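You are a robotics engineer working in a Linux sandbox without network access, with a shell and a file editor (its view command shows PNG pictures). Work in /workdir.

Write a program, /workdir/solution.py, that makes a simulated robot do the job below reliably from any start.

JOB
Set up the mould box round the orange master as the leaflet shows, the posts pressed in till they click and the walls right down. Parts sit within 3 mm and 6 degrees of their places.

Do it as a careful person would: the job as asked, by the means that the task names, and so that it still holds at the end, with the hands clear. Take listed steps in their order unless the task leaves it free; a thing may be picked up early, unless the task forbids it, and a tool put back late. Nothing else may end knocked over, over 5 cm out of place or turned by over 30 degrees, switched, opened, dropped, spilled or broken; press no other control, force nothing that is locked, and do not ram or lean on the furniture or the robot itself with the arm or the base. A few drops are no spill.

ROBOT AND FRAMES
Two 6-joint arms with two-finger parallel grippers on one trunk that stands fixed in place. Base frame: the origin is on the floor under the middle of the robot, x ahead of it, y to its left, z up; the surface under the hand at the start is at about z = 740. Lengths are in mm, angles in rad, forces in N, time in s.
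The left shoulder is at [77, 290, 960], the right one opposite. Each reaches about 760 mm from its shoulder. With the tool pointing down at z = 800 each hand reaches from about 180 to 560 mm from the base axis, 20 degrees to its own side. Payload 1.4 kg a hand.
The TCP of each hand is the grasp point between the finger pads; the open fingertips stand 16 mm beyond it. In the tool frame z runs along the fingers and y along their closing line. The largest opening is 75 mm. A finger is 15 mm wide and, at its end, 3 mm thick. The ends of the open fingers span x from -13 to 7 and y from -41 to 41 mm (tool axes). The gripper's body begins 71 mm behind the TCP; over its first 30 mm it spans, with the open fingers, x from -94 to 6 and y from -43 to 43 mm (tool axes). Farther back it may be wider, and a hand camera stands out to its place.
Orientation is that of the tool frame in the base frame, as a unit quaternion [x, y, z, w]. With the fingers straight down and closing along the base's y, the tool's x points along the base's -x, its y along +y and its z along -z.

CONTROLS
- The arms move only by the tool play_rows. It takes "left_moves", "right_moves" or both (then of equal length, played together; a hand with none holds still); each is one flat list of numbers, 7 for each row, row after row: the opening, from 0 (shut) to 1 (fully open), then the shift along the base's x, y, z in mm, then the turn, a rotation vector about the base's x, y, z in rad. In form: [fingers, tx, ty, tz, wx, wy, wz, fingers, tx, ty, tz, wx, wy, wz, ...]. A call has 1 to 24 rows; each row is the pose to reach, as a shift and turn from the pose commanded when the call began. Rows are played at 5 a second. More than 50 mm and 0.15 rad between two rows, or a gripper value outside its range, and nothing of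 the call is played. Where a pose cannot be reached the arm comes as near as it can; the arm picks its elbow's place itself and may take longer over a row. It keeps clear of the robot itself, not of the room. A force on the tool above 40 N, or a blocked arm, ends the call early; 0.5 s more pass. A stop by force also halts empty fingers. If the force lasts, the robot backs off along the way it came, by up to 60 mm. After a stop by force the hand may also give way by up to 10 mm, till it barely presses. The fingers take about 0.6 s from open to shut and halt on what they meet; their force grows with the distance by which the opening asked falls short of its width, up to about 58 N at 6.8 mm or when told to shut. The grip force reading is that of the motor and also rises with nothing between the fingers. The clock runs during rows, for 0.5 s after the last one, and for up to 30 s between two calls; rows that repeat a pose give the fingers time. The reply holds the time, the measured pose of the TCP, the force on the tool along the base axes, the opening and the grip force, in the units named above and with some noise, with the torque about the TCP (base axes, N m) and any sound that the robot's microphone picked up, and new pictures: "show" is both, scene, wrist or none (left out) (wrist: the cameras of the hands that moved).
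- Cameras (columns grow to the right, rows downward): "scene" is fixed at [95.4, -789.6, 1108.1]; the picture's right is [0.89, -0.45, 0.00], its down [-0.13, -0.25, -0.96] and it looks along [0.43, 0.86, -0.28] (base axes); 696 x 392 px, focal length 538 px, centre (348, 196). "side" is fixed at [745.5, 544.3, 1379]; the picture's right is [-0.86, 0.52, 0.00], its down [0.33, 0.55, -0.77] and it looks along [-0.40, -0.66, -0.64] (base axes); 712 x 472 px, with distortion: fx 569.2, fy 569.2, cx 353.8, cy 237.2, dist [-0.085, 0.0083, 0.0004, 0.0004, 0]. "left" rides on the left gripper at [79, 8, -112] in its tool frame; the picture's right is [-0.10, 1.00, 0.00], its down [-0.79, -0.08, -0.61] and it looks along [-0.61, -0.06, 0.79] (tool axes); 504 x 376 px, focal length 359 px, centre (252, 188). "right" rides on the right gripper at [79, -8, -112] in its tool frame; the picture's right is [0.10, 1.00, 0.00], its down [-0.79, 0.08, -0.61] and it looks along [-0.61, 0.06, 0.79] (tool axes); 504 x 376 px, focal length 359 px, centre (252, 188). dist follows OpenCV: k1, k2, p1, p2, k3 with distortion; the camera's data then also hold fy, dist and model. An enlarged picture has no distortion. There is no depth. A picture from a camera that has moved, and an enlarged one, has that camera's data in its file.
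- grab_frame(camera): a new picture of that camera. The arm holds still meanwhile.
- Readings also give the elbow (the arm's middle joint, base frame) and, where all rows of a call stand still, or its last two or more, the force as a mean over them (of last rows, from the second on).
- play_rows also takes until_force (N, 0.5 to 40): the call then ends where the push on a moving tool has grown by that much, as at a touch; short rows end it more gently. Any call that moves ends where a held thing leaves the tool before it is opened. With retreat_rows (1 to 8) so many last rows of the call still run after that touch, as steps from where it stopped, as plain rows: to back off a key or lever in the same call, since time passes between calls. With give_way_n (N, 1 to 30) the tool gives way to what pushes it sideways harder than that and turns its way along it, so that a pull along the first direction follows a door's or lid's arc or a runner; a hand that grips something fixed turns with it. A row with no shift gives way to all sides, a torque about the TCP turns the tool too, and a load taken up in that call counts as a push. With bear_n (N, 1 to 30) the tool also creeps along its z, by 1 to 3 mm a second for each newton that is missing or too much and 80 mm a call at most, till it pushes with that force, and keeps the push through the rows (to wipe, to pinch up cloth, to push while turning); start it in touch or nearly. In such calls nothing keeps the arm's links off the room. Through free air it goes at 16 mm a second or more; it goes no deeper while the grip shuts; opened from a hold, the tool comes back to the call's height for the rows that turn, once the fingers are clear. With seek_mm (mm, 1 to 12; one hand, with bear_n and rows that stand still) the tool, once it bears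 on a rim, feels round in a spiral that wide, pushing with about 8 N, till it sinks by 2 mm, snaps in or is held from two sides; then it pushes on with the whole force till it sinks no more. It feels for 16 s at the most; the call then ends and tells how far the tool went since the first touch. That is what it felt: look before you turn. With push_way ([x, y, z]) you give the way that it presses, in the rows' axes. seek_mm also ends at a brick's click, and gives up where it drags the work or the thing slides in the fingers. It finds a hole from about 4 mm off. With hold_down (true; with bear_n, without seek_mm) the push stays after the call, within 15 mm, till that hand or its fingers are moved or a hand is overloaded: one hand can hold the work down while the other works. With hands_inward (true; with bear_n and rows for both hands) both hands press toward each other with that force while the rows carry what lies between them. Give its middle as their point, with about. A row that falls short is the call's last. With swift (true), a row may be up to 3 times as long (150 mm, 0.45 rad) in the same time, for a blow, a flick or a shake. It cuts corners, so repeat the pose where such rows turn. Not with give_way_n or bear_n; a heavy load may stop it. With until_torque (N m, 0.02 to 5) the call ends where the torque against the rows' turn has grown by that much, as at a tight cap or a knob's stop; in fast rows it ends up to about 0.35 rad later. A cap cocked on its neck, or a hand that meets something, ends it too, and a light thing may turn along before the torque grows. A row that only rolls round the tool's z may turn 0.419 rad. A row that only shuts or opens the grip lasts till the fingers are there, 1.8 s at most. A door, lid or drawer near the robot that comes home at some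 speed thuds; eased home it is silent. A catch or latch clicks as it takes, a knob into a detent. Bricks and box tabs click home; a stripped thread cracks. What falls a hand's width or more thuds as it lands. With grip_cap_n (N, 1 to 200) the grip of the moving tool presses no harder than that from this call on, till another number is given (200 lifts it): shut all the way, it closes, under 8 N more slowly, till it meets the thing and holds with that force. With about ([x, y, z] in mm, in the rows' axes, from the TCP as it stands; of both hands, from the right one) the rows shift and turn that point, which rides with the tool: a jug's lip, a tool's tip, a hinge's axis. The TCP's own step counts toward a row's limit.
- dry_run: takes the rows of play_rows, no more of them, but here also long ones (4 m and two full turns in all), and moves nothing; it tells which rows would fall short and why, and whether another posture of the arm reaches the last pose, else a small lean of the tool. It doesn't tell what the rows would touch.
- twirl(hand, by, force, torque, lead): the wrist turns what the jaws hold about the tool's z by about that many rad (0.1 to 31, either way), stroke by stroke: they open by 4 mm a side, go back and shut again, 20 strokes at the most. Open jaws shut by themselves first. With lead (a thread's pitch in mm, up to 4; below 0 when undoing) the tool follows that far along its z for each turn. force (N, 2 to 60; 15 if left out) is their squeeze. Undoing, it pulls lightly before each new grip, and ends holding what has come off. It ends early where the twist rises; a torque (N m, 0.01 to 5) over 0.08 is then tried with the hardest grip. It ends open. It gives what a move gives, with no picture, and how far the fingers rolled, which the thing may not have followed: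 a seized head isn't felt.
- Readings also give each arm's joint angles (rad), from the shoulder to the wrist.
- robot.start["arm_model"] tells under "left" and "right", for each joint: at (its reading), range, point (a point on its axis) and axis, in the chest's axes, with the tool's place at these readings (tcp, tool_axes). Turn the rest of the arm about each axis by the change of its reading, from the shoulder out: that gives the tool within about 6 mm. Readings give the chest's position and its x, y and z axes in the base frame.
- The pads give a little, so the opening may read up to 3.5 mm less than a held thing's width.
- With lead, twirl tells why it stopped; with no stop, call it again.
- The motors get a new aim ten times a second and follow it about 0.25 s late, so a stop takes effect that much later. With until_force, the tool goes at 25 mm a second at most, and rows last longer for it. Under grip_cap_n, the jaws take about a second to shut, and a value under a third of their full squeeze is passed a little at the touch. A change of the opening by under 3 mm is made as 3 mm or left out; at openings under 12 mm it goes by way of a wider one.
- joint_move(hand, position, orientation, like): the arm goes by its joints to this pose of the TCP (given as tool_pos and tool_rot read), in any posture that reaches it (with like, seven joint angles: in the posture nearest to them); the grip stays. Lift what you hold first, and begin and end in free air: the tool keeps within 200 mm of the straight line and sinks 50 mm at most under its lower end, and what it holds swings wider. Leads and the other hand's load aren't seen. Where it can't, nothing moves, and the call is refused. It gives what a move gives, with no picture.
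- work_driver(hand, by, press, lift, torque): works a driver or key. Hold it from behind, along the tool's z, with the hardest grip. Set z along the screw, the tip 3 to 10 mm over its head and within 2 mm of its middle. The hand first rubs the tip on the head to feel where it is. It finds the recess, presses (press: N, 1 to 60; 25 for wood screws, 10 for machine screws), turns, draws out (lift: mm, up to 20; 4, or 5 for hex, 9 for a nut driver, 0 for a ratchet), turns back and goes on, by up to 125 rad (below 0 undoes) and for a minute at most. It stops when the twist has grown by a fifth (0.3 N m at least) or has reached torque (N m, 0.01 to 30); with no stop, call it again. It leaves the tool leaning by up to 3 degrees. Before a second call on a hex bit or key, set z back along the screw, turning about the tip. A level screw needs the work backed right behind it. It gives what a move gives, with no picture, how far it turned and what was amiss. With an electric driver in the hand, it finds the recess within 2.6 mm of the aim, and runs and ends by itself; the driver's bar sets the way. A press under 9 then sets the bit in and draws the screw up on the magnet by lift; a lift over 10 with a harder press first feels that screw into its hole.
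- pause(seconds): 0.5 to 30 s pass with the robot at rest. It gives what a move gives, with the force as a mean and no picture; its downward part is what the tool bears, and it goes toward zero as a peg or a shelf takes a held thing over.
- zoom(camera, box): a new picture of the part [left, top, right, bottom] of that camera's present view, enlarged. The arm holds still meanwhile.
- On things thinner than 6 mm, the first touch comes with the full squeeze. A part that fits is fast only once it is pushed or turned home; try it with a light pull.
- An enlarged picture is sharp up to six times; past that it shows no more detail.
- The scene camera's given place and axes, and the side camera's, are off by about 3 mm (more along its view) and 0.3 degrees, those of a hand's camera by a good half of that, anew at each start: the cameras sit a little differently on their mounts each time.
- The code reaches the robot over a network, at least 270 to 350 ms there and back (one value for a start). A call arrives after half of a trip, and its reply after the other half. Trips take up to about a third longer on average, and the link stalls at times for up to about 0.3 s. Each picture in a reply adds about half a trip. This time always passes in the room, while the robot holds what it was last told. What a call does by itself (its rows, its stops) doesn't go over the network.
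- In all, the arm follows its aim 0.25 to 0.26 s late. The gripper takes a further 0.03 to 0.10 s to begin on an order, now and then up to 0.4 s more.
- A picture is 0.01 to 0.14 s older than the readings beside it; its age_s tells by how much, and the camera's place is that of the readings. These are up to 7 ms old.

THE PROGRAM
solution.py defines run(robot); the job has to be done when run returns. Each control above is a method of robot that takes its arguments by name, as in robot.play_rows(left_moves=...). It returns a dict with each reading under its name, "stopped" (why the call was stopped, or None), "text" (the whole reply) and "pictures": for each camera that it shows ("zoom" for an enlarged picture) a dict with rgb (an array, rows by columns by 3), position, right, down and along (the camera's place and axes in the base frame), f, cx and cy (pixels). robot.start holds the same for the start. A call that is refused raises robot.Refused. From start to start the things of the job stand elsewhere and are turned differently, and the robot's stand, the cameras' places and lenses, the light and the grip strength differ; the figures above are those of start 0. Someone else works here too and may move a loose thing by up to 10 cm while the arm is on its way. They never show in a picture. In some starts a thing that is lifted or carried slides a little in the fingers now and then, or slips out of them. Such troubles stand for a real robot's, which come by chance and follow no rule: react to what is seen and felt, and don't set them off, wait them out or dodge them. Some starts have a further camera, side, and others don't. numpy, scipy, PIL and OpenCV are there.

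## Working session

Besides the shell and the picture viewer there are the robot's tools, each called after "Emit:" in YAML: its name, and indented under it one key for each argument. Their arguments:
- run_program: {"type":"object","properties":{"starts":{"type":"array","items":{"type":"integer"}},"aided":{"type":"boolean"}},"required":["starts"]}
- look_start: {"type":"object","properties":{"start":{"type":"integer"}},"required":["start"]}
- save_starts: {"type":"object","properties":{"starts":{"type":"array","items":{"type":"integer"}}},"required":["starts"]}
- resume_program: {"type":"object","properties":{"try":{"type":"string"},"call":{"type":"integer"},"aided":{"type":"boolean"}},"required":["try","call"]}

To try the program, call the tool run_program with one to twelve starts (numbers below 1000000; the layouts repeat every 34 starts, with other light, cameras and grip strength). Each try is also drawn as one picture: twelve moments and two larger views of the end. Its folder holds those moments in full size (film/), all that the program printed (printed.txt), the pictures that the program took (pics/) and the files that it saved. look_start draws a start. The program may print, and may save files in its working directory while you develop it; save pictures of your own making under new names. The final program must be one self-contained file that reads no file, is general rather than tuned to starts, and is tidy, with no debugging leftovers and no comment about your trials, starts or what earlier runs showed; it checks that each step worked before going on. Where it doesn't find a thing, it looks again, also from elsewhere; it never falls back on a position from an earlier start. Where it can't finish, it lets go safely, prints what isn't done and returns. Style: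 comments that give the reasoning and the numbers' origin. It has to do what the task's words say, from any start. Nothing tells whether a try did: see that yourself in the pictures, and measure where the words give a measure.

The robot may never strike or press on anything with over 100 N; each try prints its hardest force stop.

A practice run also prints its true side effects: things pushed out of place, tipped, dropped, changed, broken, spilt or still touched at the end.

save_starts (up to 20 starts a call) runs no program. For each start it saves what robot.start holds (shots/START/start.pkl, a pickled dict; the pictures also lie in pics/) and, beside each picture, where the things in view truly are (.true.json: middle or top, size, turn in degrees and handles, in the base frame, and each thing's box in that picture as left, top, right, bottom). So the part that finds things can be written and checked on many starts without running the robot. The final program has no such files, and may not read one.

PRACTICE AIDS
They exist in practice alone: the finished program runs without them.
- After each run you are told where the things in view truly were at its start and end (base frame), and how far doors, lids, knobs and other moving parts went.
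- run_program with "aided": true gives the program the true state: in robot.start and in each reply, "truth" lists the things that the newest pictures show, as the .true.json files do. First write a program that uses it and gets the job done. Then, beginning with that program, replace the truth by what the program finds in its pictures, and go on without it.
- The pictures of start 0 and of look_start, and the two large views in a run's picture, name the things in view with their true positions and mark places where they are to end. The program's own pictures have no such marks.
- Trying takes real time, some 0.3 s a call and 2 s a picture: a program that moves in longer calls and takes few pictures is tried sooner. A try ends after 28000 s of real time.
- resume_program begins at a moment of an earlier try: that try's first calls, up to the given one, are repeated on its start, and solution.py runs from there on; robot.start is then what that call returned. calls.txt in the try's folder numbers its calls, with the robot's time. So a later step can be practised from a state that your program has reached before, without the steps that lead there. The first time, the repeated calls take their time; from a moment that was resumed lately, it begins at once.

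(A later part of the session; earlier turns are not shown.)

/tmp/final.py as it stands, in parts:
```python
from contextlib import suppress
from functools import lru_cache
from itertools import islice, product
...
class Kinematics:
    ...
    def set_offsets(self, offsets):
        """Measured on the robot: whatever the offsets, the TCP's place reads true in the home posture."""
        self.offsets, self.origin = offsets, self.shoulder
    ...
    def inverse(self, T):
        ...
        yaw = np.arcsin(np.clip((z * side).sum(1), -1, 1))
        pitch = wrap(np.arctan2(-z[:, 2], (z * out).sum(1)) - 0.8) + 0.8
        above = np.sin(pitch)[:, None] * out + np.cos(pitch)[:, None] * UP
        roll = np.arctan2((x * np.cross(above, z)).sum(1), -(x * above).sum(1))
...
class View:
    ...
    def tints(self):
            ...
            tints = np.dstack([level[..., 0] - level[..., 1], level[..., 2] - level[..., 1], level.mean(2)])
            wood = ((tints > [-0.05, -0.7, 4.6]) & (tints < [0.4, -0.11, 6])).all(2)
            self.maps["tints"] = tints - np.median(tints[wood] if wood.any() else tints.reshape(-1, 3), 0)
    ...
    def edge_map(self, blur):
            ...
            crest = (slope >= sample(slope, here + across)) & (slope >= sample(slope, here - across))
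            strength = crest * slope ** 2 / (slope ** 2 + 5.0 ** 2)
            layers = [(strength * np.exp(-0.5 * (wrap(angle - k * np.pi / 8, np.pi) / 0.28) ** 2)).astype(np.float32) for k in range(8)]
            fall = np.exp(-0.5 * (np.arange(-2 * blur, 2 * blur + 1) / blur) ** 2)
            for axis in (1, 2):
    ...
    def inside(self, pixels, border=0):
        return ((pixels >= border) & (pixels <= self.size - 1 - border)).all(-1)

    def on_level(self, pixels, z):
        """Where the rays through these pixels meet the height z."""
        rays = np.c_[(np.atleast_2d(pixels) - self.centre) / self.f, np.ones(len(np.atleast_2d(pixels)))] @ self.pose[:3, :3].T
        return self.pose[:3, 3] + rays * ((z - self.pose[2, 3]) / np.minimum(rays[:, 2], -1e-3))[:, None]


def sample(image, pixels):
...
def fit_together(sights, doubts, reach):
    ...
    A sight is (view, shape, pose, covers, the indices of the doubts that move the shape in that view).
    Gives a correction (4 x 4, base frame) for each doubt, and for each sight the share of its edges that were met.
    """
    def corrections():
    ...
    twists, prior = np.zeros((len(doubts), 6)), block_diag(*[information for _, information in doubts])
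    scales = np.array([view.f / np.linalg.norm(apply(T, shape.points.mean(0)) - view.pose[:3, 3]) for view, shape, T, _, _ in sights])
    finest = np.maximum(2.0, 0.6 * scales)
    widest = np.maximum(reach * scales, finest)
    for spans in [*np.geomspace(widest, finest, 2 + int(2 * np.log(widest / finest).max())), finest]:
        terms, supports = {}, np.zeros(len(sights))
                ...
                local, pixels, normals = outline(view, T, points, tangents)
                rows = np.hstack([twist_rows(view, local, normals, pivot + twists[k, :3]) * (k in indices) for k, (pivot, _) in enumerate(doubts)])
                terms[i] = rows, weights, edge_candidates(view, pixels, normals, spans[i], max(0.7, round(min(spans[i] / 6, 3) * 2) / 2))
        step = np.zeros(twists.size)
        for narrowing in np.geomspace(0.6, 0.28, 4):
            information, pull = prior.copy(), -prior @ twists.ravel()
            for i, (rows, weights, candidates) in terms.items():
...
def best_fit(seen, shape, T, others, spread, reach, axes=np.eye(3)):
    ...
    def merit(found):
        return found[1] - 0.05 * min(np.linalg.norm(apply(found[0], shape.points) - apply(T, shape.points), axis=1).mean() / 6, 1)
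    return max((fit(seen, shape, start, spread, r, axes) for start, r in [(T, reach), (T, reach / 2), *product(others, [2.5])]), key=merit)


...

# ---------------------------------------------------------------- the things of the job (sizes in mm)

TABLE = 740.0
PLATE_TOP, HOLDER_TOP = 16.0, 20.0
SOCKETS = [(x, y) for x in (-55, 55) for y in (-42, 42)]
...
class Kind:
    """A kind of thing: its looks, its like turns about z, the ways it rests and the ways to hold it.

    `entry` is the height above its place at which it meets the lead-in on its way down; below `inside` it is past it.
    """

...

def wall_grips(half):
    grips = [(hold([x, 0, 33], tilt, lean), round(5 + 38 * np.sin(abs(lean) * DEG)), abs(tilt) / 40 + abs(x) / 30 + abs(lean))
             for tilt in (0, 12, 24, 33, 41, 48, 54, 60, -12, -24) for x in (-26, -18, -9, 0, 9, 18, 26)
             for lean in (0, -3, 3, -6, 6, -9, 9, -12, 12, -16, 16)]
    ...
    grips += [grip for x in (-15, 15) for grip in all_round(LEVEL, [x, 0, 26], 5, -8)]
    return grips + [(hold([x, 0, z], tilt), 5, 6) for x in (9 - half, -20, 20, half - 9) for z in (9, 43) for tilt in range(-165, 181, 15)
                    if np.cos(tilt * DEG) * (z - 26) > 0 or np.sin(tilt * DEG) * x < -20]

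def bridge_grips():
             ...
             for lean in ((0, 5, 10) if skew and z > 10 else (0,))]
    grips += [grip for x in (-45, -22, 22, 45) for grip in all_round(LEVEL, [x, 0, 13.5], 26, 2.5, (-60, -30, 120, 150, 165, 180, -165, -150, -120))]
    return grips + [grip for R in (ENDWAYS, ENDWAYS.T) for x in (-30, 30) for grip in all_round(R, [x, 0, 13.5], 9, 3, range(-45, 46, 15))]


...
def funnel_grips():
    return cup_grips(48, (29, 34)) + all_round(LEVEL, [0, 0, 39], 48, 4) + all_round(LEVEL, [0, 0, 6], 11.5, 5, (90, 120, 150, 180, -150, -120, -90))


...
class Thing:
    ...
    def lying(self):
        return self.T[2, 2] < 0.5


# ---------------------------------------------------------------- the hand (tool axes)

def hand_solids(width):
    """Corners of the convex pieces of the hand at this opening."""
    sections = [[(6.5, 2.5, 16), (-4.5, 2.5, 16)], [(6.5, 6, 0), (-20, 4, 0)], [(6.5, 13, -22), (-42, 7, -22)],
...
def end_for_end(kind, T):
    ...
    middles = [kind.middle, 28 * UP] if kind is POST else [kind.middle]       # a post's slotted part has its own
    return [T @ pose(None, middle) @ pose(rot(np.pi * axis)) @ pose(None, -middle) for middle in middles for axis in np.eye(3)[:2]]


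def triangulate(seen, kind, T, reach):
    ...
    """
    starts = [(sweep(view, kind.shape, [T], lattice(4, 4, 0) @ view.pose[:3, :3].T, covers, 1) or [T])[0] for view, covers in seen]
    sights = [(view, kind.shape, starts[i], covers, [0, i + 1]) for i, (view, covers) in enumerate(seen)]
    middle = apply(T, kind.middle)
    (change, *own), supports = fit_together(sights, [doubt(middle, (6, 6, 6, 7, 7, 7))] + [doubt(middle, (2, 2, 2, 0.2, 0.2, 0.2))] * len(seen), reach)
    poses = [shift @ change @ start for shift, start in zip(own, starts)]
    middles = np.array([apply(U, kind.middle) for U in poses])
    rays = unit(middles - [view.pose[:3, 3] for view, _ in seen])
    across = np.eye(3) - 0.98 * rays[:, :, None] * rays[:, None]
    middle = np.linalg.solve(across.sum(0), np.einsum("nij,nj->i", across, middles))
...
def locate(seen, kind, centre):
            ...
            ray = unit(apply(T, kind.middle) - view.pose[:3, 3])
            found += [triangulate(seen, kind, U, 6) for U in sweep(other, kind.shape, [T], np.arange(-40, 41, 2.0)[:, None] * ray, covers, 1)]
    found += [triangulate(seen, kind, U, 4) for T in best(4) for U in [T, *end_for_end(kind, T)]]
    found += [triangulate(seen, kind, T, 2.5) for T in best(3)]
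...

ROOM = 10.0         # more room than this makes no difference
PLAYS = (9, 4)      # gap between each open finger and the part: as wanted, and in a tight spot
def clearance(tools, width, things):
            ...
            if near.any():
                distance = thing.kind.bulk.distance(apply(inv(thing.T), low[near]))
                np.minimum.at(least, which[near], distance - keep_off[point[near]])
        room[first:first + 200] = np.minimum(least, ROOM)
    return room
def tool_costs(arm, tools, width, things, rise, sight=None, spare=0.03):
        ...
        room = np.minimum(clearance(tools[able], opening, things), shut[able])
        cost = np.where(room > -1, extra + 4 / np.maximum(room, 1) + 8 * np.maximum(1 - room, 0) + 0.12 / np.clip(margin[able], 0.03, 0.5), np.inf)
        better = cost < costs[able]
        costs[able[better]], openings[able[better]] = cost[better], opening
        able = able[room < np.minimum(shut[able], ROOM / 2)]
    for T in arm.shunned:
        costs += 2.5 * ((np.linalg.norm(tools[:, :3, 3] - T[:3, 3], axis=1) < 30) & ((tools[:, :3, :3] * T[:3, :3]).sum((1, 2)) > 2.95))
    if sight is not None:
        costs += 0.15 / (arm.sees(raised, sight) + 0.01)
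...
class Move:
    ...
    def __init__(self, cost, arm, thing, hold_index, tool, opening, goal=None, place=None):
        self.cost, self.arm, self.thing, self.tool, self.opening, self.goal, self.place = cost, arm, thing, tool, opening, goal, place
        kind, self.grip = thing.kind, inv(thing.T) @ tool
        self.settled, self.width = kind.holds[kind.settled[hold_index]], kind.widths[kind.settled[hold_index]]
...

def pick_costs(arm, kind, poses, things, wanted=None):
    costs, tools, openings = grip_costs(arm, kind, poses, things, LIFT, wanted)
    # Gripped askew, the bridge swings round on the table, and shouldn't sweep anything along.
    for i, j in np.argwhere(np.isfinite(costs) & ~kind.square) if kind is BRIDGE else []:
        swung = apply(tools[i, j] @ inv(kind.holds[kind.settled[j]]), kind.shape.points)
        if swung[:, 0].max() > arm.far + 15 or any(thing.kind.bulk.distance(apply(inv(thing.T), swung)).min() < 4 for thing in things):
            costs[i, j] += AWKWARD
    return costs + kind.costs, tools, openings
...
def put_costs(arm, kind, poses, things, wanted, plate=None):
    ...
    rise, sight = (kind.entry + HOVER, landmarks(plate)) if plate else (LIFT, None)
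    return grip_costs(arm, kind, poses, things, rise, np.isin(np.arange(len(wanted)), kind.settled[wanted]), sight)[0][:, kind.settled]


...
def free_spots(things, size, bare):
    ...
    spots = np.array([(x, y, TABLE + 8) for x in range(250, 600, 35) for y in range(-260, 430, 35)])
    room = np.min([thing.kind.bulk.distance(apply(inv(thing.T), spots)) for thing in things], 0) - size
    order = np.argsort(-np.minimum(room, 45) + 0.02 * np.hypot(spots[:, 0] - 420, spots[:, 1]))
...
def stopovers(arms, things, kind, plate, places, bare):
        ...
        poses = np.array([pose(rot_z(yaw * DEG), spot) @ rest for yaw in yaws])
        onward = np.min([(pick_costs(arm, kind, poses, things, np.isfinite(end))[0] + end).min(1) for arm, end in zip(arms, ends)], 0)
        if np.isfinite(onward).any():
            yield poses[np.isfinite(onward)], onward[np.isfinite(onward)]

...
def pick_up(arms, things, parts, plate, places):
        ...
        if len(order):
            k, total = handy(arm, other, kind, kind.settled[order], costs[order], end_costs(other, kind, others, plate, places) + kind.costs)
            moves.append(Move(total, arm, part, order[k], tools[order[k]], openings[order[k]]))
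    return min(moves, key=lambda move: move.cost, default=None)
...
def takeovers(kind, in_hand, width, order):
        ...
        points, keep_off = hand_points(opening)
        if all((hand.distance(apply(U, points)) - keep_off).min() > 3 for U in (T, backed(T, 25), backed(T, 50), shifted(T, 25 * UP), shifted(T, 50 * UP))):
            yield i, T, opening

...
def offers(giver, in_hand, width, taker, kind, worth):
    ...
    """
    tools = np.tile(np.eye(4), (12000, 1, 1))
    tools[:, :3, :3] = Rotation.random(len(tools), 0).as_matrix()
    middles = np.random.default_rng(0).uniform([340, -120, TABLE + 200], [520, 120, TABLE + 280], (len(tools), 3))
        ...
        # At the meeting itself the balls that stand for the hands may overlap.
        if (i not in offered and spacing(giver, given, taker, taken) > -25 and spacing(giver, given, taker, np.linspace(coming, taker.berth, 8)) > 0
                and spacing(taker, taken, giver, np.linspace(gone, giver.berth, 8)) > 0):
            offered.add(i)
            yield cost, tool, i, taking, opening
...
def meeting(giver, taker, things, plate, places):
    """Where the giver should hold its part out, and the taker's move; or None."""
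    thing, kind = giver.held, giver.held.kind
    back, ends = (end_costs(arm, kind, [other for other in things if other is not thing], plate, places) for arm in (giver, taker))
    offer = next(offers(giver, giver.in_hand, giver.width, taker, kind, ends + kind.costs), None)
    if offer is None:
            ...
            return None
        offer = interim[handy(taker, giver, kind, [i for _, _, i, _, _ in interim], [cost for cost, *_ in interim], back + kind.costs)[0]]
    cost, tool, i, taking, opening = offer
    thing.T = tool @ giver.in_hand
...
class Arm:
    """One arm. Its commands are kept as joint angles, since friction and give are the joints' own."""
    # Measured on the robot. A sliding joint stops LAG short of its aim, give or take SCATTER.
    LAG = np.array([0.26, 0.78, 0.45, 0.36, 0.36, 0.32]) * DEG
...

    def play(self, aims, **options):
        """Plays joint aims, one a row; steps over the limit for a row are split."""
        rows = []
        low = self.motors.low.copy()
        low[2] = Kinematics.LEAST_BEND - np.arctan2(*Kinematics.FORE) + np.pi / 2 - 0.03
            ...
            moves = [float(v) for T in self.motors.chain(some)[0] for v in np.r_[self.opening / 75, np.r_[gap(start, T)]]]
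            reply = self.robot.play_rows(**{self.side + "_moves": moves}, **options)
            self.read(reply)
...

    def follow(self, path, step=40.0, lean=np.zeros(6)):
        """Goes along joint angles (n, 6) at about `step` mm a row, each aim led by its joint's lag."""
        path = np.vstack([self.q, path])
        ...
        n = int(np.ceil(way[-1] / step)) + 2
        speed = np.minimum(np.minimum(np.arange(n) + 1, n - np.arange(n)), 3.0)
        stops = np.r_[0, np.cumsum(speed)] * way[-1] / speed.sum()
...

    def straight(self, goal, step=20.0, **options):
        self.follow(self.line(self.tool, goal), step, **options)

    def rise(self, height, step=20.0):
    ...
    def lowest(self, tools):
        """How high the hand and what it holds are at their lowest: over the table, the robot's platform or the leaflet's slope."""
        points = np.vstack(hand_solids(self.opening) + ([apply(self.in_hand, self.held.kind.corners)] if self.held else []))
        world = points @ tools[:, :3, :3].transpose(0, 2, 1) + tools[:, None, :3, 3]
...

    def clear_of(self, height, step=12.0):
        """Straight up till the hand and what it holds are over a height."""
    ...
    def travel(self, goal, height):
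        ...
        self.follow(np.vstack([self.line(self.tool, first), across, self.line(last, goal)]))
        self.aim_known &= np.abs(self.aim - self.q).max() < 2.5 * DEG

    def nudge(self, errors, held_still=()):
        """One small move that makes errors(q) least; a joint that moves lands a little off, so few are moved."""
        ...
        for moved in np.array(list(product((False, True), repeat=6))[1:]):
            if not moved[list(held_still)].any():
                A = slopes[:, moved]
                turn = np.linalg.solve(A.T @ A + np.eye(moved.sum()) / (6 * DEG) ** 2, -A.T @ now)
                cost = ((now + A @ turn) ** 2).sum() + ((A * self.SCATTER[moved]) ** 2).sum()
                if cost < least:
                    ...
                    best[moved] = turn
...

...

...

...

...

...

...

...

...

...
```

```bash
cd /workdir; cat ed.py; cat > /tmp/e2.py <<'E'
import sys; sys.path.insert(0,'/workdir')
from ed import *
# ---- a
sub('a_kin.py','from contextlib import suppress\n','''"""Builds the mould box in its leaflet's order: four posts, the master, white walls, blue walls, bridge, funnel.

The arms' readings are millimetres and degrees off, while the parts fit to within a millimetre. So the pictures
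of the hands' cameras decide everything:

1. The base plate is seen from many postures, which gives each arm's joint errors.
2. The loose parts are found by their colours and by the edges of their shapes, each from two sides.
3. A planner picks the part, the arm and the hold for the next step. A part that no single hold can bring to its
   place is set down and taken anew, or passed from hand to hand.
4. Over its place, part and plate are measured in the same pictures, one of them taken from the side by the idle
   arm. The part is lined up, let in and pressed home; a post only counts once its click is heard.
5. After a mishap (a part moved, slid or dropped) the program looks again and plans anew.

Lengths are in mm and forces in N. Poses are 4 x 4 matrices, in the base frame unless said otherwise.
"""
from contextlib import suppress
''')
sub('a_kin.py','''        pitch = wrap(np.arctan2(-z[:, 2], (z * out).sum(1)) - 0.8) + 0.8
''','''        pitch = wrap(np.arctan2(-z[:, 2], (z * out).sum(1)) - 0.8) + 0.8      # within half a turn of a usual one
''')
sub('a_kin.py','''        """Measured on the robot: whatever the offsets, the TCP's place reads true in the home posture."""''',
'''        """On this robot the TCP's place reads true in the home posture, whatever the offsets."""''')
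# ---- b
sub('b_vision.py','''    def on_level(self, pixels, z):
        """Where the rays through these pixels meet the height z."""
        rays = np.c_[(np.atleast_2d(pixels) - self.centre) / self.f, np.ones(len(np.atleast_2d(pixels)))] @ self.pose[:3, :3].T
        return self.pose[:3, 3] + rays * ((z - self.pose[2, 3]) / np.minimum(rays[:, 2], -1e-3))[:, None]

''','')
sub('b_vision.py','''        return ((pixels >= border) & (pixels <= self.size - 1 - border)).all(-1)


''','''        return ((pixels >= border) & (pixels <= self.size - 1 - border)).all(-1)


''')
sub('b_vision.py','''            wood = ((tints >''','''            # Wood is bright, a little red and poor in blue; it fills most of a picture, so it serves as a grey card.
            wood = ((tints >''')
sub('b_vision.py','''            strength = crest * slope ** 2 / (slope ** 2 + 5.0 ** 2)
            layers = [(strength * np.exp(-0.5 * (wrap(angle - k * np.pi / 8, np.pi) / 0.28) ** 2)).astype(np.float32) for k in range(8)]
''','''            strength = crest * slope ** 2 / (slope ** 2 + 5.0 ** 2)     # 5 levels a pixel, well over the grain, count half
            layers = [(strength * np.exp(-0.5 * (wrap(angle - k * np.pi / 8, np.pi) / 0.28) ** 2)).astype(np.float32)
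                      for k in range(8)]
''')
sub('b_vision.py','''    Gives a correction (4 x 4, base frame) for each doubt, and for each sight the share of its edges that were met.
    """''','''    Gives a correction (4 x 4, base frame) for each doubt, and for each sight its support: the share of its edges
    that were met. A shape at its true pose has a support of 0.5 to 0.8, as some edges always lack contrast; on wood
    grain or clutter it gets 0.3 at most. All the limits on support in this file lie between the two, the lower the
    more else speaks for the pose.
    """''')
sub('b_vision.py','''    scales = np.array([view.f / np.linalg.norm(apply(T, shape.points.mean(0)) - view.pose[:3, 3]) for view, shape, T, _, _ in sights])
    finest''','''    scales = np.array([view.f / np.linalg.norm(apply(T, shape.points.mean(0)) - view.pose[:3, 3])
                       for view, shape, T, _, _ in sights])
    # The search narrows down to 0.6 mm, which is how true the shapes are, or to a picture's blur of 2 px.
    finest''')
sub('b_vision.py','''                rows = np.hstack([twist_rows(view, local, normals, pivot + twists[k, :3]) * (k in indices) for k, (pivot, _) in enumerate(doubts)])
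                terms[i] = rows, weights, edge_candidates(view, pixels, normals, spans[i], max(0.7, round(min(spans[i] / 6, 3) * 2) / 2))
''','''                rows = np.hstack([twist_rows(view, local, normals, pivot + twists[k, :3]) * (k in indices)
                                  for k, (pivot, _) in enumerate(doubts)])
                sigma = max(0.7, round(min(spans[i] / 6, 3) * 2) / 2)
                terms[i] = rows, weights, edge_candidates(view, pixels, normals, spans[i], sigma)
''')
sub('b_vision.py','''        return found[1] - 0.05 * min(np.linalg.norm(apply(found[0], shape.points) - apply(T, shape.points), axis=1).mean() / 6, 1)
    return max((fit(seen, shape, start, spread, r, axes) for start, r in [(T, reach), (T, reach / 2), *product(others, [2.5])]), key=merit)
''','''        jump = np.linalg.norm(apply(found[0], shape.points) - apply(T, shape.points), axis=1).mean()
        return found[1] - 0.05 * min(jump / 6, 1)

    starts = [(T, reach), (T, reach / 2), *product(others, [2.5])]
    return max((fit(seen, shape, start, spread, r, axes) for start, r in starts), key=merit)
''')
# ---- c
sub('c_parts.py','''the things of the job (sizes in mm)

''','''the things of the job

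# The sizes are the parts' own, measured in enlarged pictures; where they lie is always found anew.
''')
sub('c_parts.py','''    """A kind of thing: its looks, its like turns about z, the ways it rests and the ways to hold it.

''','''    """A kind of thing: its looks, its like turns about z, the ways it rests and the ways to hold it.

    A grip is (the tool's pose in the thing's axes, the width between the pads, its cost: 0 if upright and in the middle).
''')
sub('c_parts.py','''    return grips + [(hold([x, 0, z], tilt), 5, 6) for x in (9 - half, -20, 20, half - 9) for z in (9, 43) for tilt in range(-165, 181, 15)
                    if np.cos(tilt * DEG) * (z - 26) > 0 or np.sin(tilt * DEG) * x < -20]''',
'''    return grips + [(hold([x, 0, z], tilt), 5, 6) for x in (9 - half, -20, 20, half - 9) for z in (9, 43)
                    for tilt in range(-165, 181, 15) if np.cos(tilt * DEG) * (z - 26) > 0 or np.sin(tilt * DEG) * x < -20]''')
sub('c_parts.py','''def wall_grips(half):
''','''def wall_grips(half):
    # In their holder the walls stand 48 mm apart; a leaning hand keeps clear of the next one, and the wall rights itself.
''')
sub('c_parts.py','''    grips += [grip for x in (-45, -22, 22, 45) for grip in all_round(LEVEL, [x, 0, 13.5], 26, 2.5, (-60, -30, 120, 150, 165, 180, -165, -150, -120))]
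    return grips + [grip for R in (ENDWAYS, ENDWAYS.T) for x in (-30, 30) for grip in all_round(R, [x, 0, 13.5], 9, 3, range(-45, 46, 15))]
''','''    # Fallen, it lies on its back or on its side.
    grips += [grip for x in (-45, -22, 22, 45)
              for grip in all_round(LEVEL, [x, 0, 13.5], 26, 2.5, (-60, -30, 120, 150, 165, 180, -165, -150, -120))]
    return grips + [grip for R in (ENDWAYS, ENDWAYS.T) for x in (-30, 30)
                    for grip in all_round(R, [x, 0, 13.5], 9, 3, range(-45, 46, 15))]
''')
sub('c_parts.py','''    return cup_grips(48, (29, 34)) + all_round(LEVEL, [0, 0, 39], 48, 4) + all_round(LEVEL, [0, 0, 6], 11.5, 5, (90, 120, 150, 180, -150, -120, -90))
''','''    spout = all_round(LEVEL, [0, 0, 6], 11.5, 5, (90, 120, 150, 180, -150, -120, -90))
    return cup_grips(48, (29, 34)) + all_round(LEVEL, [0, 0, 39], 48, 4) + spout
''')
sub('c_parts.py','''    """Corners of the convex pieces of the hand at this opening."""''',
'''    """Corners of the convex pieces of the hand at this opening: the given sizes, and between them what pictures show."""''')
# ---- d
sub('d_find.py','''    return [T @ pose(None, middle) @ pose(rot(np.pi * axis)) @ pose(None, -middle) for middle in middles for axis in np.eye(3)[:2]]''',
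'''    return [T @ pose(None, middle) @ pose(rot(np.pi * axis)) @ pose(None, -middle)
            for middle in middles for axis in np.eye(3)[:2]]''')
sub('d_find.py','''    starts = [(sweep(view, kind.shape, [T], lattice(4, 4, 0) @ view.pose[:3, :3].T, covers, 1) or [T])[0] for view, covers in seen]
''','''    starts = [(sweep(view, kind.shape, [T], lattice(4, 4, 0) @ view.pose[:3, :3].T, covers, 1) or [T])[0]
              for view, covers in seen]
''')
sub('d_find.py','''    (change, *own), supports = fit_together(sights, [doubt(middle, (6, 6, 6, 7, 7, 7))] + [doubt(middle, (2, 2, 2, 0.2, 0.2, 0.2))] * len(seen), reach)
''','''    doubts = [doubt(middle, (6, 6, 6, 7, 7, 7))] + [doubt(middle, (2, 2, 2, 0.2, 0.2, 0.2))] * len(seen)
    (change, *own), supports = fit_together(sights, doubts, reach)
''')
sub('d_find.py','''    across = np.eye(3) - 0.98''','''    # The point nearest to all the lines of sight; each picture's own guess of the distance counts a fiftieth.
    across = np.eye(3) - 0.98''')
sub('d_find.py','''            found += [triangulate(seen, kind, U, 6) for U in sweep(other, kind.shape, [T], np.arange(-40, 41, 2.0)[:, None] * ray, covers, 1)]
''','''            slid = sweep(other, kind.shape, [T], np.arange(-40, 41, 2.0)[:, None] * ray, covers, 1)
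            found += [triangulate(seen, kind, U, 6) for U in slid]
''')
# ---- e
sub('e_plan.py','''ROOM = 10.0 ''','''# Costs weigh risks against each other: about 1 for an easy pose, 4 where the hand has but a millimetre of room
# or a joint is near its limit, and infinite for what can't be done.
ROOM = 10.0 ''')
sub('e_plan.py','''        cost = np.where(room > -1, extra + 4 / np.maximum(room, 1) + 8 * np.maximum(1 - room, 0) + 0.12 / np.clip(margin[able], 0.03, 0.5), np.inf)
''','''        cost = extra + 4 / np.maximum(room, 1) + 8 * np.maximum(1 - room, 0) + 0.12 / np.clip(margin[able], 0.03, 0.5)
        cost[room <= -1] = np.inf
''')
sub('e_plan.py','''    for T in arm.shunned:
        costs += 2.5 * ((np.linalg.norm(tools[:, :3, 3] - T[:3, 3], axis=1) < 30) & ((tools[:, :3, :3] * T[:3, :3]).sum((1, 2)) > 2.95))
''','''    # Within 30 mm and 13 degrees of a pose that has failed, the same may well happen again.
    for T in arm.shunned:
        alike = (tools[:, :3, :3] * T[:3, :3]).sum((1, 2)) > 1 + 2 * np.cos(13 * DEG)
        costs += 2.5 * (alike & (np.linalg.norm(tools[:, :3, 3] - T[:3, 3], axis=1) < 30))
''')
sub('e_plan.py','''        self.cost, self.arm, self.thing, self.tool, self.opening, self.goal, self.place = cost, arm, thing, tool, opening, goal, place
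''','''        self.cost, self.arm, self.thing, self.tool, self.opening = cost, arm, thing, tool, opening
        self.goal, self.place = goal, place
''')
sub('e_plan.py','''def pick_costs(arm, kind, poses, things, wanted=None):
''','''def pick_costs(arm, kind, poses, things, wanted=None):
    """As grip_costs, for taking the part: with the holds' own costs."""
''')
sub('e_plan.py','''        if swung[:, 0].max() > arm.far + 15 or any(thing.kind.bulk.distance(apply(inv(thing.T), swung)).min() < 4 for thing in things):
''','''        if swung[:, 0].max() > arm.far + 15 or any(thing.distance(swung).min() < 4 for thing in things):
''')
sub('c_parts.py','''        return self.T[2, 2] < 0.5
''','''        return self.T[2, 2] < 0.5

    def distance(self, points):
        """Distance of the points from its convex hull; never too large, below 0 inside."""
        return self.kind.bulk.distance(apply(inv(self.T), points))
''')
sub('e_plan.py','''                distance = thing.kind.bulk.distance(apply(inv(thing.T), low[near]))
                np.minimum.at(least, which[near], distance - keep_off[point[near]])
''','''                np.minimum.at(least, which[near], thing.distance(low[near]) - keep_off[point[near]])
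''')
sub('e_plan.py','''thing.kind.bulk.distance(apply(inv(thing.T), spots))''','''thing.distance(spots)''')
sub('e_plan.py','''    return grip_costs(arm, kind, poses, things, rise, np.isin(np.arange(len(wanted)), kind.settled[wanted]), sight)[0][:, kind.settled]
''','''    settled = np.isin(np.arange(len(wanted)), kind.settled[wanted])
    return grip_costs(arm, kind, poses, things, rise, settled, sight)[0][:, kind.settled]
''')
sub('e_plan.py','''        onward = np.min([(pick_costs(arm, kind, poses, things, np.isfinite(end))[0] + end).min(1) for arm, end in zip(arms, ends)], 0)
''','''        onward = np.min([(pick_costs(arm, kind, poses, things, np.isfinite(end))[0] + end).min(1)
                         for arm, end in zip(arms, ends)], 0)
''')
sub('e_plan.py','''            k, total = handy(arm, other, kind, kind.settled[order], costs[order], end_costs(other, kind, others, plate, places) + kind.costs)
''','''            ends = end_costs(other, kind, others, plate, places) + kind.costs
            k, total = handy(arm, other, kind, kind.settled[order], costs[order], ends)
''')
sub('e_plan.py','''        if all((hand.distance(apply(U, points)) - keep_off).min() > 3 for U in (T, backed(T, 25), backed(T, 50), shifted(T, 25 * UP), shifted(T, 50 * UP))):
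''','''        on_the_way = T, backed(T, 25), backed(T, 50), shifted(T, 25 * UP), shifted(T, 50 * UP)
        if all((hand.distance(apply(U, points)) - keep_off).min() > 3 for U in on_the_way):
''')
sub('e_plan.py','''        if (i not in offered and spacing(giver, given, taker, taken) > -25 and spacing(giver, given, taker, np.linspace(coming, taker.berth, 8)) > 0
''','''        if (i not in offered and spacing(giver, given, taker, taken) > -25
                and spacing(giver, given, taker, np.linspace(coming, taker.berth, 8)) > 0
''')
sub('e_plan.py','''    tools = np.tile(np.eye(4), (12000, 1, 1))
''','''    # Poses are drawn by chance from the space that both arms reach, high over the things.
    tools = np.tile(np.eye(4), (12000, 1, 1))
''')
sub('e_plan.py','''    thing, kind = giver.held, giver.held.kind
    back, ends = (end_costs(arm, kind, [other for other in things if other is not thing], plate, places) for arm in (giver, taker))
''','''    thing, kind, others = giver.held, giver.held.kind, [thing for thing in things if thing is not giver.held]
    back, ends = (end_costs(arm, kind, others, plate, places) for arm in (giver, taker))
''')
sub('e_plan.py','''        offer = interim[handy(taker, giver, kind, [i for _, _, i, _, _ in interim], [cost for cost, *_ in interim], back + kind.costs)[0]]
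''','''        costs, _, holds, _, _ = zip(*interim)
        offer = interim[handy(taker, giver, kind, holds, costs, back + kind.costs)[0]]
''')
# ---- f
sub('f_arm.py','''        """Plays joint aims, one a row; steps over the limit for a row are split."""
        rows = []
''','''        """Plays joint aims, one a row; steps near a row's limits of 50 mm and 0.15 rad are split."""
        rows = []
        # The elbow may be led a little past its least bend, but no aim may lie outside a joint's range.
''')
sub('f_arm.py','''        """How high the hand and what it holds are at their lowest: over the table, the robot's platform or the leaflet's slope."""
''','''        """How high the hand and what it holds are at their lowest, less the rise of the robot's platform or of the leaflet."""
''')
sub('f_arm.py','''        self.aim_known &= np.abs(self.aim - self.q).max() < 2.5 * DEG
''','''        self.aim_known &= np.abs(self.aim - self.q).max() < 2.5 * DEG      # thrice the greatest lag
''')
sub('f_arm.py','''        speed = np.minimum(''','''        # Three rows each to speed up and to slow down, so that the soft joints don't swing.
        speed = np.minimum(''')
sub('f_arm.py','''    # Measured on the robot. A sliding joint''','''    # Figures of this robot's joints. A sliding joint''')
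E
python3 /tmp/e2.py && ./final.sh /tmp/final.py && echo ok
```

```text
def sub(f,a,b,n=1):
    f='/workdir/src/'+f; s=open(f).read(); assert s.count(a)>=1,(f,a); open(f,'w').write(s.replace(a,b) if n==0 else s.replace(a,b,n))
def cut(f,a,b,new):
    """replace from the start of a up to the start of b"""
    f='/workdir/src/'+f; s=open(f).read(); i=s.index(a); j=s.index(b,i+1) if b else len(s); open(f,'w').write(s[:i]+new+s[j:])
ok
```

```bash
cd /workdir; cat > /tmp/e3.py <<'E'
import sys; sys.path.insert(0,'/workdir')
from ed import *
sub('c_parts.py',"    # In their holder the walls stand 48 mm apart; a leaning hand keeps clear of the next one, and the wall rights itself.\n",
"    # A hand that leans across the wall reaches farther; as it shuts, the wall turns flat onto the pads.\n")
# ---- g
sub('g_scene.py','''# Places to look at, each a hand's picture apart: a first round, and a second one between them.
FIRST_LOOKS = [(x, y) for y, xs in ((130, (330, 490, 650)), (350, (650, 490, 330)), (-50, (330, 490, 650)), (-250, (650, 490, 330))) for x in xs]
''','''# Places to look at, all over the table within reach and a hand's picture apart: a first round, and one between them.
FIRST_LOOKS = [(x, y) for y, way in ((130, 1), (350, -1), (-50, 1), (-250, -1)) for x in (330, 490, 650)[::way]]
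''')
sub('g_scene.py','''    """Pictures put things up to 4 mm too low: the pose raised till it is free of the table and the slabs, if so little does it."""
''','''    """The pose raised till it is free of the table and the slabs, if a picture's error of 5 mm can account for that."""
''')
sub('g_scene.py','''slab.kind.bulk.distance(apply(inv(slab.T), points))''','''slab.distance(points)''')
sub('g_scene.py','''        hands = [(hand_shape(round(arm.width + 1)), arm.tool, 3.0) for arm in self.arms if np.linalg.norm((arm.tool @ arm.mount - view.pose)[:3, 3]) > 50]
''','''        hands = [(hand_shape(round(arm.width + 1)), arm.tool, 3.0) for arm in self.arms
                 if np.linalg.norm((arm.tool @ arm.mount - view.pose)[:3, 3]) > 50]
''')
sub('g_scene.py','''            T, support = best_fit([(view, covers)], shape, last, sweep(view, shape, turned, lattice(reach + 4, reach + 4, 4), covers), spread, reach)
''','''            swept = sweep(view, shape, turned, lattice(reach + 4, reach + 4, 4), covers)
            T, support = best_fit([(view, covers)], shape, last, swept, spread, reach)
''')
sub('g_scene.py','''                    return self.set_plate(like_turn(PLATE, pose(rot_z(np.arctan2(T[1, 0], T[0, 0])), [*T[:2, 3], TABLE]), self.plate.T))
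''','''                    on_table = pose(rot_z(np.arctan2(T[1, 0], T[0, 0])), [*T[:2, 3], TABLE])
                    return self.set_plate(like_turn(PLATE, on_table, self.plate.T))
''')
sub('g_scene.py','''                                      thing.kind.shape.distance(apply(inv(thing.T), middle[None]))[0] < 0 for thing in self.others(*but))
''','''                                      thing.kind.shape.distance(apply(inv(thing.T), middle[None]))[0] < 0
                                      for thing in self.others(*but))
''')
sub('g_scene.py','''                self.wood |= view.inside(pixels) & (sample(view.clear(), pixels) > 0.5) & (np.abs(sample(view.tints(), pixels)) < [0.08, 0.15, 0.6]).all(1)
''','''                wooden = (np.abs(sample(view.tints(), pixels)) < [0.08, 0.15, 0.6]).all(1)      # grain and shadows vary so much
                self.wood |= view.inside(pixels) & (sample(view.clear(), pixels) > 0.5) & wooden
''')
sub('g_scene.py','''                    weakest = min((thing for thing in self.things if thing.kind is kind), key=lambda thing: thing.merit, default=None)
''','''                    weakest = min(self.of_kind(kind), key=lambda thing: thing.merit, default=None)
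''')
sub('g_scene.py','''    def built(self):
''','''    def of_kind(self, kind):
        return [thing for thing in self.things if thing.kind is kind]

    def built(self):
''')
sub('g_scene.py','''sum(thing.kind is kind for thing in self.things), 0)''','''len(self.of_kind(kind)), 0)''')
sub('g_scene.py','''        strangers = np.array([[*thing.middle[:2], TABLE + 10] for thing in self.things if thing.kind is not (POST if kind is POST_HOLDER else FUNNEL)])
        candidates = [(merit, T) for merit, T in candidates if kind.bulk.distance(apply(inv(T), strangers)).min() > 0]
        likeliest = [candidates[i][1] for i in apart(np.array([T[:2, 3] for _, T in candidates]), np.array([merit for merit, _ in candidates]), 4)]
''','''        own = self.of_kind(POST if kind is POST_HOLDER else FUNNEL)
        strangers = np.array([[*thing.middle[:2], TABLE + 10] for thing in self.others(*own)])
        candidates = [(merit, T) for merit, T in candidates if Thing(kind, T).distance(strangers).min() > 0]
        places, merits = np.array([T[:2, 3] for _, T in candidates]), np.array([merit for merit, _ in candidates])
        likeliest = [candidates[i][1] for i in apart(places, merits, 4)]
''')
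sub('g_scene.py','''        self.things = [self.plate, *[thing for thing in before if thing.place is not None or thing.astray or thing is self.working.held]]
''','''        self.things = [thing for thing in before if thing in (self.plate, self.working.held) or thing.place is not None or thing.astray]
''')
sub('g_scene.py','''        self.things = [thing for thing in before if thing in (self.plate, self.working.held) or thing.place is not None or thing.astray]
''','''        self.things = [thing for thing in before
                       if thing in (self.plate, self.working.held) or thing.place is not None or thing.astray]
''')
sub('g_scene.py','''            last = next((thing.middle for thing in before if thing.kind is kind and not self.taken(kind, thing.T)), self.plate.middle)[:2]
''','''            # What is still missing may have fallen over; it is sought first where it was last seen.
            last = next((thing for thing in before if thing.kind is kind and not self.taken(kind, thing.T)), self.plate).middle[:2]
''')
sub('g_scene.py','''thing.kind.bulk.distance(apply(inv(thing.T), FLOOR + 10 * UP))''','''thing.distance(FLOOR + 10 * UP)''')
sub('g_scene.py','''            view.covers += [(thing.kind.shape, thing.T, 1.0) for thing in self.things if thing.kind is kind and thing is not self.working.held]
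''','''            view.covers += [(kind.shape, thing.T, 1.0) for thing in self.of_kind(kind) if thing is not self.working.held]
''')
sub('g_scene.py','''                        T, merit = locate([(screened(view), self.covers(view)) for view in self.look_round([arm], middle)], kind, middle)
''','''                        seen = [(screened(view), self.covers(view)) for view in self.look_round([arm], middle)]
                        T, merit = locate(seen, kind, middle)
''')
sub('g_scene.py','''        return bool(strays) and all([self.seek(thing.kind, thing.middle[:2] + [(0, 0), (70, 50), (-70, 50), (0, -90)]) for thing in strays])
''','''        round_about = [(0, 0), (70, 50), (-70, 50), (0, -90)]
        return bool(strays) and all([self.seek(thing.kind, thing.middle[:2] + round_about) for thing in strays])
''')
sub('g_scene.py','''            # A turn counts as it would at 300 mm; the plate looks the same turned by half a turn.
            gaps = [np.r_[gap(plate(x), T @ PLATE.turns[int(T[:3, 0] @ plate(x)[:3, 0] < 0)])] for T in seen()]
''','''            # The plate looks the same turned by half a turn.
            gaps = [np.r_[gap(plate(x), T @ PLATE.turns[int(T[:3, 0] @ plate(x)[:3, 0] < 0)])] for T in seen()]
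            # A turn counts as it would at 300 mm. The light wrist joints are off by degrees, the big ones by less than one.
''')
sub('g_scene.py','''        """A height at which the hand clears everything; a post in its holder is the tallest loose thing."""
''','''        """A height at which the hand clears everything by 28 mm; a post in its holder, the tallest loose thing, stands 76 high."""
''')
sub('g_scene.py','''        """A height at which the hand clears everything by 28 mm; a post in its holder, the tallest loose thing, stands 76 high."""
''','''        """A height that clears everything by twice the arm's sag; a post in its holder, at 76, is the tallest loose thing."""
''')
sub('g_scene.py','''    def park(self, arm):
''','''    def park(self, arm):
        """Brings an arm to its berth, unless it is there."""
''')
sub('g_scene.py','''    def travel(self, arm, goal):
''','''    def travel(self, arm, goal):
        """Makes this the working arm and brings it to a tool pose, with the other one out of its way."""
''')
sub('g_scene.py','''    def nearer_arm(self, point):
''','''    def nearer_arm(self, point):
        """The arm to look at a point with; the working one is favoured, which saves parking it."""
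''')
sub('g_scene.py','''    def assembly(self, *but):
''','''    def assembly(self, *but):
        """The shape of the plate with what is built on it."""
''')
sub('g_scene.py','''            if np.hypot(*shift[:2]) < 3 and''','''            # The job's own 3 mm and 6 degrees.
            if np.hypot(*shift[:2]) < 3 and''')
# ---- h
sub('h_job.py','''        """The likeliest poses of a held part that has slid along the pads and turned between them; a camera may be off by `aside`."""
''','''        """The likeliest poses of a held part that has slid and turned between the pads; a camera may be off by `aside`."""
''')
sub('h_job.py','''            if loose and (len(seen) > 1 or kind not in (WHITE, BLUE, BRIDGE)) and (support < 0.55 or farthest(kind, arm.part, T) > 2.5):
''','''            telling = len(seen) > 1 or kind not in (WHITE, BLUE, BRIDGE)
            if loose and telling and (support < 0.55 or farthest(kind, arm.part, T) > 2.5):
''')
cut('h_job.py','''        views = [arm.picture()]
        if self.watcher:''','''        self.set_plate(plate @ self.plate.T)''','''        views, T = [arm.picture()], arm.part if arm.held else thing.T
        if self.watcher:
            views.append(self.watcher.zoom(np.vstack([apply(self.plate.T, PLATE.corners), apply(T, thing.kind.corners)])))
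        plates = [self.see_plate(view, r, thing) for view, r in zip(views, (reach, 7))]
        if all(seen is None for seen in plates):
            raise Moved("the plate isn't where it was")
        if plates[0] is not None:
            self.set_plate(plates[0])
        if plates[-1] is None:
            views = views[:1]
        elif len(views) > 1:
            views[1].move(self.plate.T @ inv(plates[1]))
        if arm.held:
            self.see_held(arm, views, loose)
        # Last, all is fitted together: the plate (doubt 0), the part (1), and the place of the second camera (2).
        T, shape, sights = arm.part if arm.held else thing.T, self.assembly(thing), []
        for i, view in enumerate(views):
            covers = self.covers(view, thing)
            if shown(view, thing.kind.shape, T, covers) > 0.2:
                sights.append((view, thing.kind.shape, T, covers, [1, 2][:i + 1]))
        showing, from_side = len(sights), any(2 in indices for *_, indices in sights)
        rest = [other for other in self.built() if other is not thing]
        sights += [(view, shape, self.plate.T, self.covers(view, self.plate, *rest), [0, 2][:i + 1])
                   for i, view in enumerate(views) if plates[i] is not None]
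        # The pads leave a held part little play across them. Only a view from the side tells a free part's height.
        if arm.held:
            own = doubt(apply(T, thing.kind.middle), (1.5, 0.7, 1.5, 1, 1.5, 1), arm.tool[:3, :3])
        else:
            own = doubt(apply(T, thing.kind.middle), (1, 1, 3 if from_side else 0.05, 1, 1, 1))
        doubts = [doubt(self.plate.middle, (3, 3, 2, 0.4, 0.4, 1)), own, doubt(self.plate.middle, (3, 3, 3, 0.3, 0.3, 0.3))]
        (plate, part, _), supports = fit_together(sights, doubts, 2.5 if arm.held else 4)
''')
sub('h_job.py','''            T, support = best_fit(seen, kind.shape, thing.T, self.slides(giver, seen, 8), (3, 2, 3, 2, 3, 2), 6, giver.tool[:3, :3])
''','''            slid = self.slides(giver, seen, 8)
            T, support = best_fit(seen, kind.shape, thing.T, slid, (3, 2, 3, 2, 3, 2), 6, giver.tool[:3, :3])
''')
sub('h_job.py','''        arm.follow(arm.line(arm.tool, self.tool_at(arm, place, height)), 6, arm.leaning(apply(arm.part, arm.held.kind.tip), force))
''','''        lean = arm.leaning(apply(arm.part, arm.held.kind.tip), force)
        arm.straight(self.tool_at(arm, place, height), 6, lean)
''')
sub('f_arm.py','''    def straight(self, goal, step=20.0, **options):
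        self.follow(self.line(self.tool, goal), step, **options)
''','''    def straight(self, goal, step=20.0, lean=0.0):
        self.follow(self.line(self.tool, goal), step, lean)
''')
sub('f_arm.py','''lean=np.zeros(6)):
        """Goes along joint angles (n, 6) at about `step` mm a row, each aim led by its joint's lag."""''','''lean=0.0):
        """Goes along joint angles (n, 6) at about `step` mm a row, each aim led by its joint's lag and by `lean`."""''')
sub('f_arm.py','''    def play(self, aims, **options):''','''    def play(self, aims):''')
sub('f_arm.py','''_moves": moves}, **options)''','''_moves": moves})''')
sub('f_arm.py','''    def grip(self, opening, **options):
        self.opening = opening
        self.play([self.aim], **options)''','''    def grip(self, opening):
        self.opening = opening
        self.play([self.aim])''')
sub('f_arm.py','''errors, held_still=()):''','''errors):''')
sub('f_arm.py','''            if not moved[list(held_still)].any():
                A = slopes[:, moved]
                turn = np.linalg.solve(A.T @ A + np.eye(moved.sum()) / (6 * DEG) ** 2, -A.T @ now)
                cost = ((now + A @ turn) ** 2).sum() + ((A * self.SCATTER[moved]) ** 2).sum()
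                if cost < least:
                    best, least = np.zeros(6), cost
                    best[moved] = turn
''','''            A = slopes[:, moved]
            turn = np.linalg.solve(A.T @ A + np.eye(moved.sum()) / (6 * DEG) ** 2, -A.T @ now)
            cost = ((now + A @ turn) ** 2).sum() + ((A * self.SCATTER[moved]) ** 2).sum()
            if cost < least:
                best, least = np.zeros(6), cost
                best[moved] = turn
''')
sub('h_job.py','''    def watch(self, arm, place):
        if not self.watcher:
            kind = arm.held.kind
            T, tools = shifted(self.plate.T @ place, kind.entry * UP), np.array([self.tool_at(arm, place, height) for height in (kind.entry, 0)])
''','''    def watch(self, arm, place):
        """Has the idle arm watch the held part go into a place, unless it already does."""
        if not self.watcher:
            kind = arm.held.kind
            T = shifted(self.plate.T @ place, kind.entry * UP)
            tools = np.array([self.tool_at(arm, place, height) for height in (kind.entry, 0)])
''')
sub('h_job.py','''        thing.place, thing.astray, thing.home = shifted(place, max(self.offset(arm, place)[2], 0) * UP * (not clicked)), False, clicked
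''','''        thing.place = place if clicked else shifted(place, max(self.offset(arm, place)[2], 0) * UP)
        thing.astray, thing.home = False, clicked
''')
sub('h_job.py','''        self.travel(arm, arm.true.forward(arm.lifted(arm.solve(self.tool_at(arm, place @ turn, kind.entry + HOVER + 10))[0], self.height() - 10)))
''','''        self.travel(arm, arm.above(self.tool_at(arm, place @ turn, kind.entry + HOVER + 10), self.height() - 10))
''')
sub('h_job.py','''        above = arm.true.forward(arm.lifted(arm.solve(tool)[0], self.height() - 15))
''','''        above = arm.above(tool, self.height() - 15)
''')
sub('f_arm.py','''    def clear_of(self, height, step=12.0):''','''    def above(self, tool, height):
        """A tool pose, raised as far as needed to clear a height."""
        return self.true.forward(self.lifted(self.solve(tool)[0], height))

    def clear_of(self, height, step=12.0):''')
sub('h_job.py','''            # A post that is held aslant would turn in the fingers before it clicks: it is left loose, to be taken anew.
            if self.enter(arm, place @ turn, aside) and (kind is POST and abs(arm.in_hand[2, 2]) < 0.78 or self.seat(arm, place @ turn)):
                return self.leave(arm, place @ turn, opening)
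''','''            if self.enter(arm, place @ turn, aside):
                # A post that is held aslant would turn in the fingers before it clicks: it is left loose, to be taken anew.
                aslant = kind is POST and abs(arm.in_hand[2, 2]) < np.cos(39 * DEG)
                if aslant or self.seat(arm, place @ turn):
                    return self.leave(arm, place @ turn, opening)
''')
sub('h_job.py','''        parts = [thing for thing in self.things if thing.kind is kind and not thing.home]
''','''        parts = [thing for thing in self.of_kind(kind) if not thing.home]
''')
sub('h_job.py','''    def grasp(self, move):
''','''    def grasp(self, move):
        """Goes to a part, makes sure that it still lies as planned, and grips it."""
''')
sub('h_job.py','''    def release(self, arm, opening):
''','''    def release(self, arm, opening):
        """Opens the fingers and lifts them clear of the part."""
''')
sub('h_job.py','''    def lay_down(self, arm, goal):
''','''    def lay_down(self, arm, goal):
        """Sets the held part down on the table: to 6 mm over it, then by the shoulder alone till it rests."""
''')
sub('h_job.py','''    def tool_at(self, arm, place, height):
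''','''    def tool_at(self, arm, place, height):
        """The tool pose that has the held part this high over a place on the plate."""
''')
sub('h_job.py','''        # A refused call, or a fit that breaks down on a poor picture, is a mishap like any other.
        self.mishaps = Trouble, robot.Refused, ValueError, cv2.error
''','''        # A refused call, or a fit that breaks down on a poor picture, is a mishap like any other.
        self.mishaps = Trouble, robot.Refused, ArithmeticError, LookupError, TypeError, ValueError, cv2.error
''')
E
python3 /tmp/e3.py && ./final.sh /tmp/final.py && awk 'length>130' /tmp/final.py; grep -n "held_still\|\*\*options" /tmp/final.py; grep -n "bulk.distance" /tmp/final.py
```

```text
            last = next((thing for thing in before if thing.kind is kind and not self.taken(kind, thing.T)), self.plate).middle[:2]
820:        return self.kind.bulk.distance(apply(inv(self.T), points))
```

```bash
cd /workdir; cat > /tmp/e4.py <<'E'
import sys; sys.path.insert(0,'/workdir')
from ed import *
sub('g_scene.py','''            last = next((thing for thing in before if thing.kind is kind and not self.taken(kind, thing.T)), self.plate).middle[:2]
            self.seek(kind, sorted([tuple(last), *FIRST_LOOKS, *SECOND_LOOKS], key=lambda at: np.linalg.norm(at - last)))
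''','''            last = next((thing for thing in before if thing.kind is kind and not self.taken(kind, thing.T)), self.plate)
            looks = [tuple(last.middle[:2]), *FIRST_LOOKS, *SECOND_LOOKS]
            self.seek(kind, sorted(looks, key=lambda at: np.linalg.norm(at - last.middle[:2])))
''')
E
python3 /tmp/e4.py; cat > exp13.py <<'E'
WALL_LIMIT = 3000
MISHAPS = 16
# Drill: lets each wall go once on purpose, to practise finding and taking it again.
_build = Job.build_in
DRILL = {}
def _drop(arm, how):
    print("DRILL", arm.held.kind.name, how, apply(arm.part, arm.held.kind.middle).round(), len(arm.robot.log))
    arm.robot.note("drill", arm.held.kind.name, how)
    arm.grip(min(arm.width + 8, 75))
    arm.robot.pause(seconds=0.5)
    arm.grip(0.0)
    arm.play([arm.aim] * 2)
def build_in(self, arm, place):
    if not DRILL:
        DRILL["rng"] = np.random.default_rng(int(abs(self.robot.start["left_tool_pos"][0] * 1000 + self.robot.start["right_tool_pos"][1] * 77)) + 5)
    rng, kind = DRILL["rng"], arm.held.kind
    key = kind.name, len(self.free_places(kind))
    if kind in (WHITE, BLUE) and key not in DRILL:
        DRILL[key] = True
        if rng.random() < 0.75:
            arm.rise(rng.uniform(2, 40)); _drop(arm, "lift")
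        else:
            turn, _ = self.best_turn(arm, self.plate.T @ place, True)
            q = arm.solve(self.tool_at(arm, place @ turn, 60))[0][0]
            self.travel(arm, arm.true.forward(arm.lifted(arm.q + rng.uniform(0.05, 0.6) * (q - arm.q), self.height()))); _drop(arm, "way")
    _build(self, arm, place)
Job.build_in = build_in
E
./build.sh exp13.py && ./final.sh /tmp/final.py; export OMP_NUM_THREADS=1 OPENBLAS_NUM_THREADS=1; timeout 250 python3 feas2.py 3 2>&1 | tail -5
```

```text
3 p:2l0 p:2l0 pL:5l48 p:1l0 pL:8l59 p:1l0 m:3l43 w:2r0 w:3r0 b:2r12 b:6r41 b:7r42 f:2l10 12s
```

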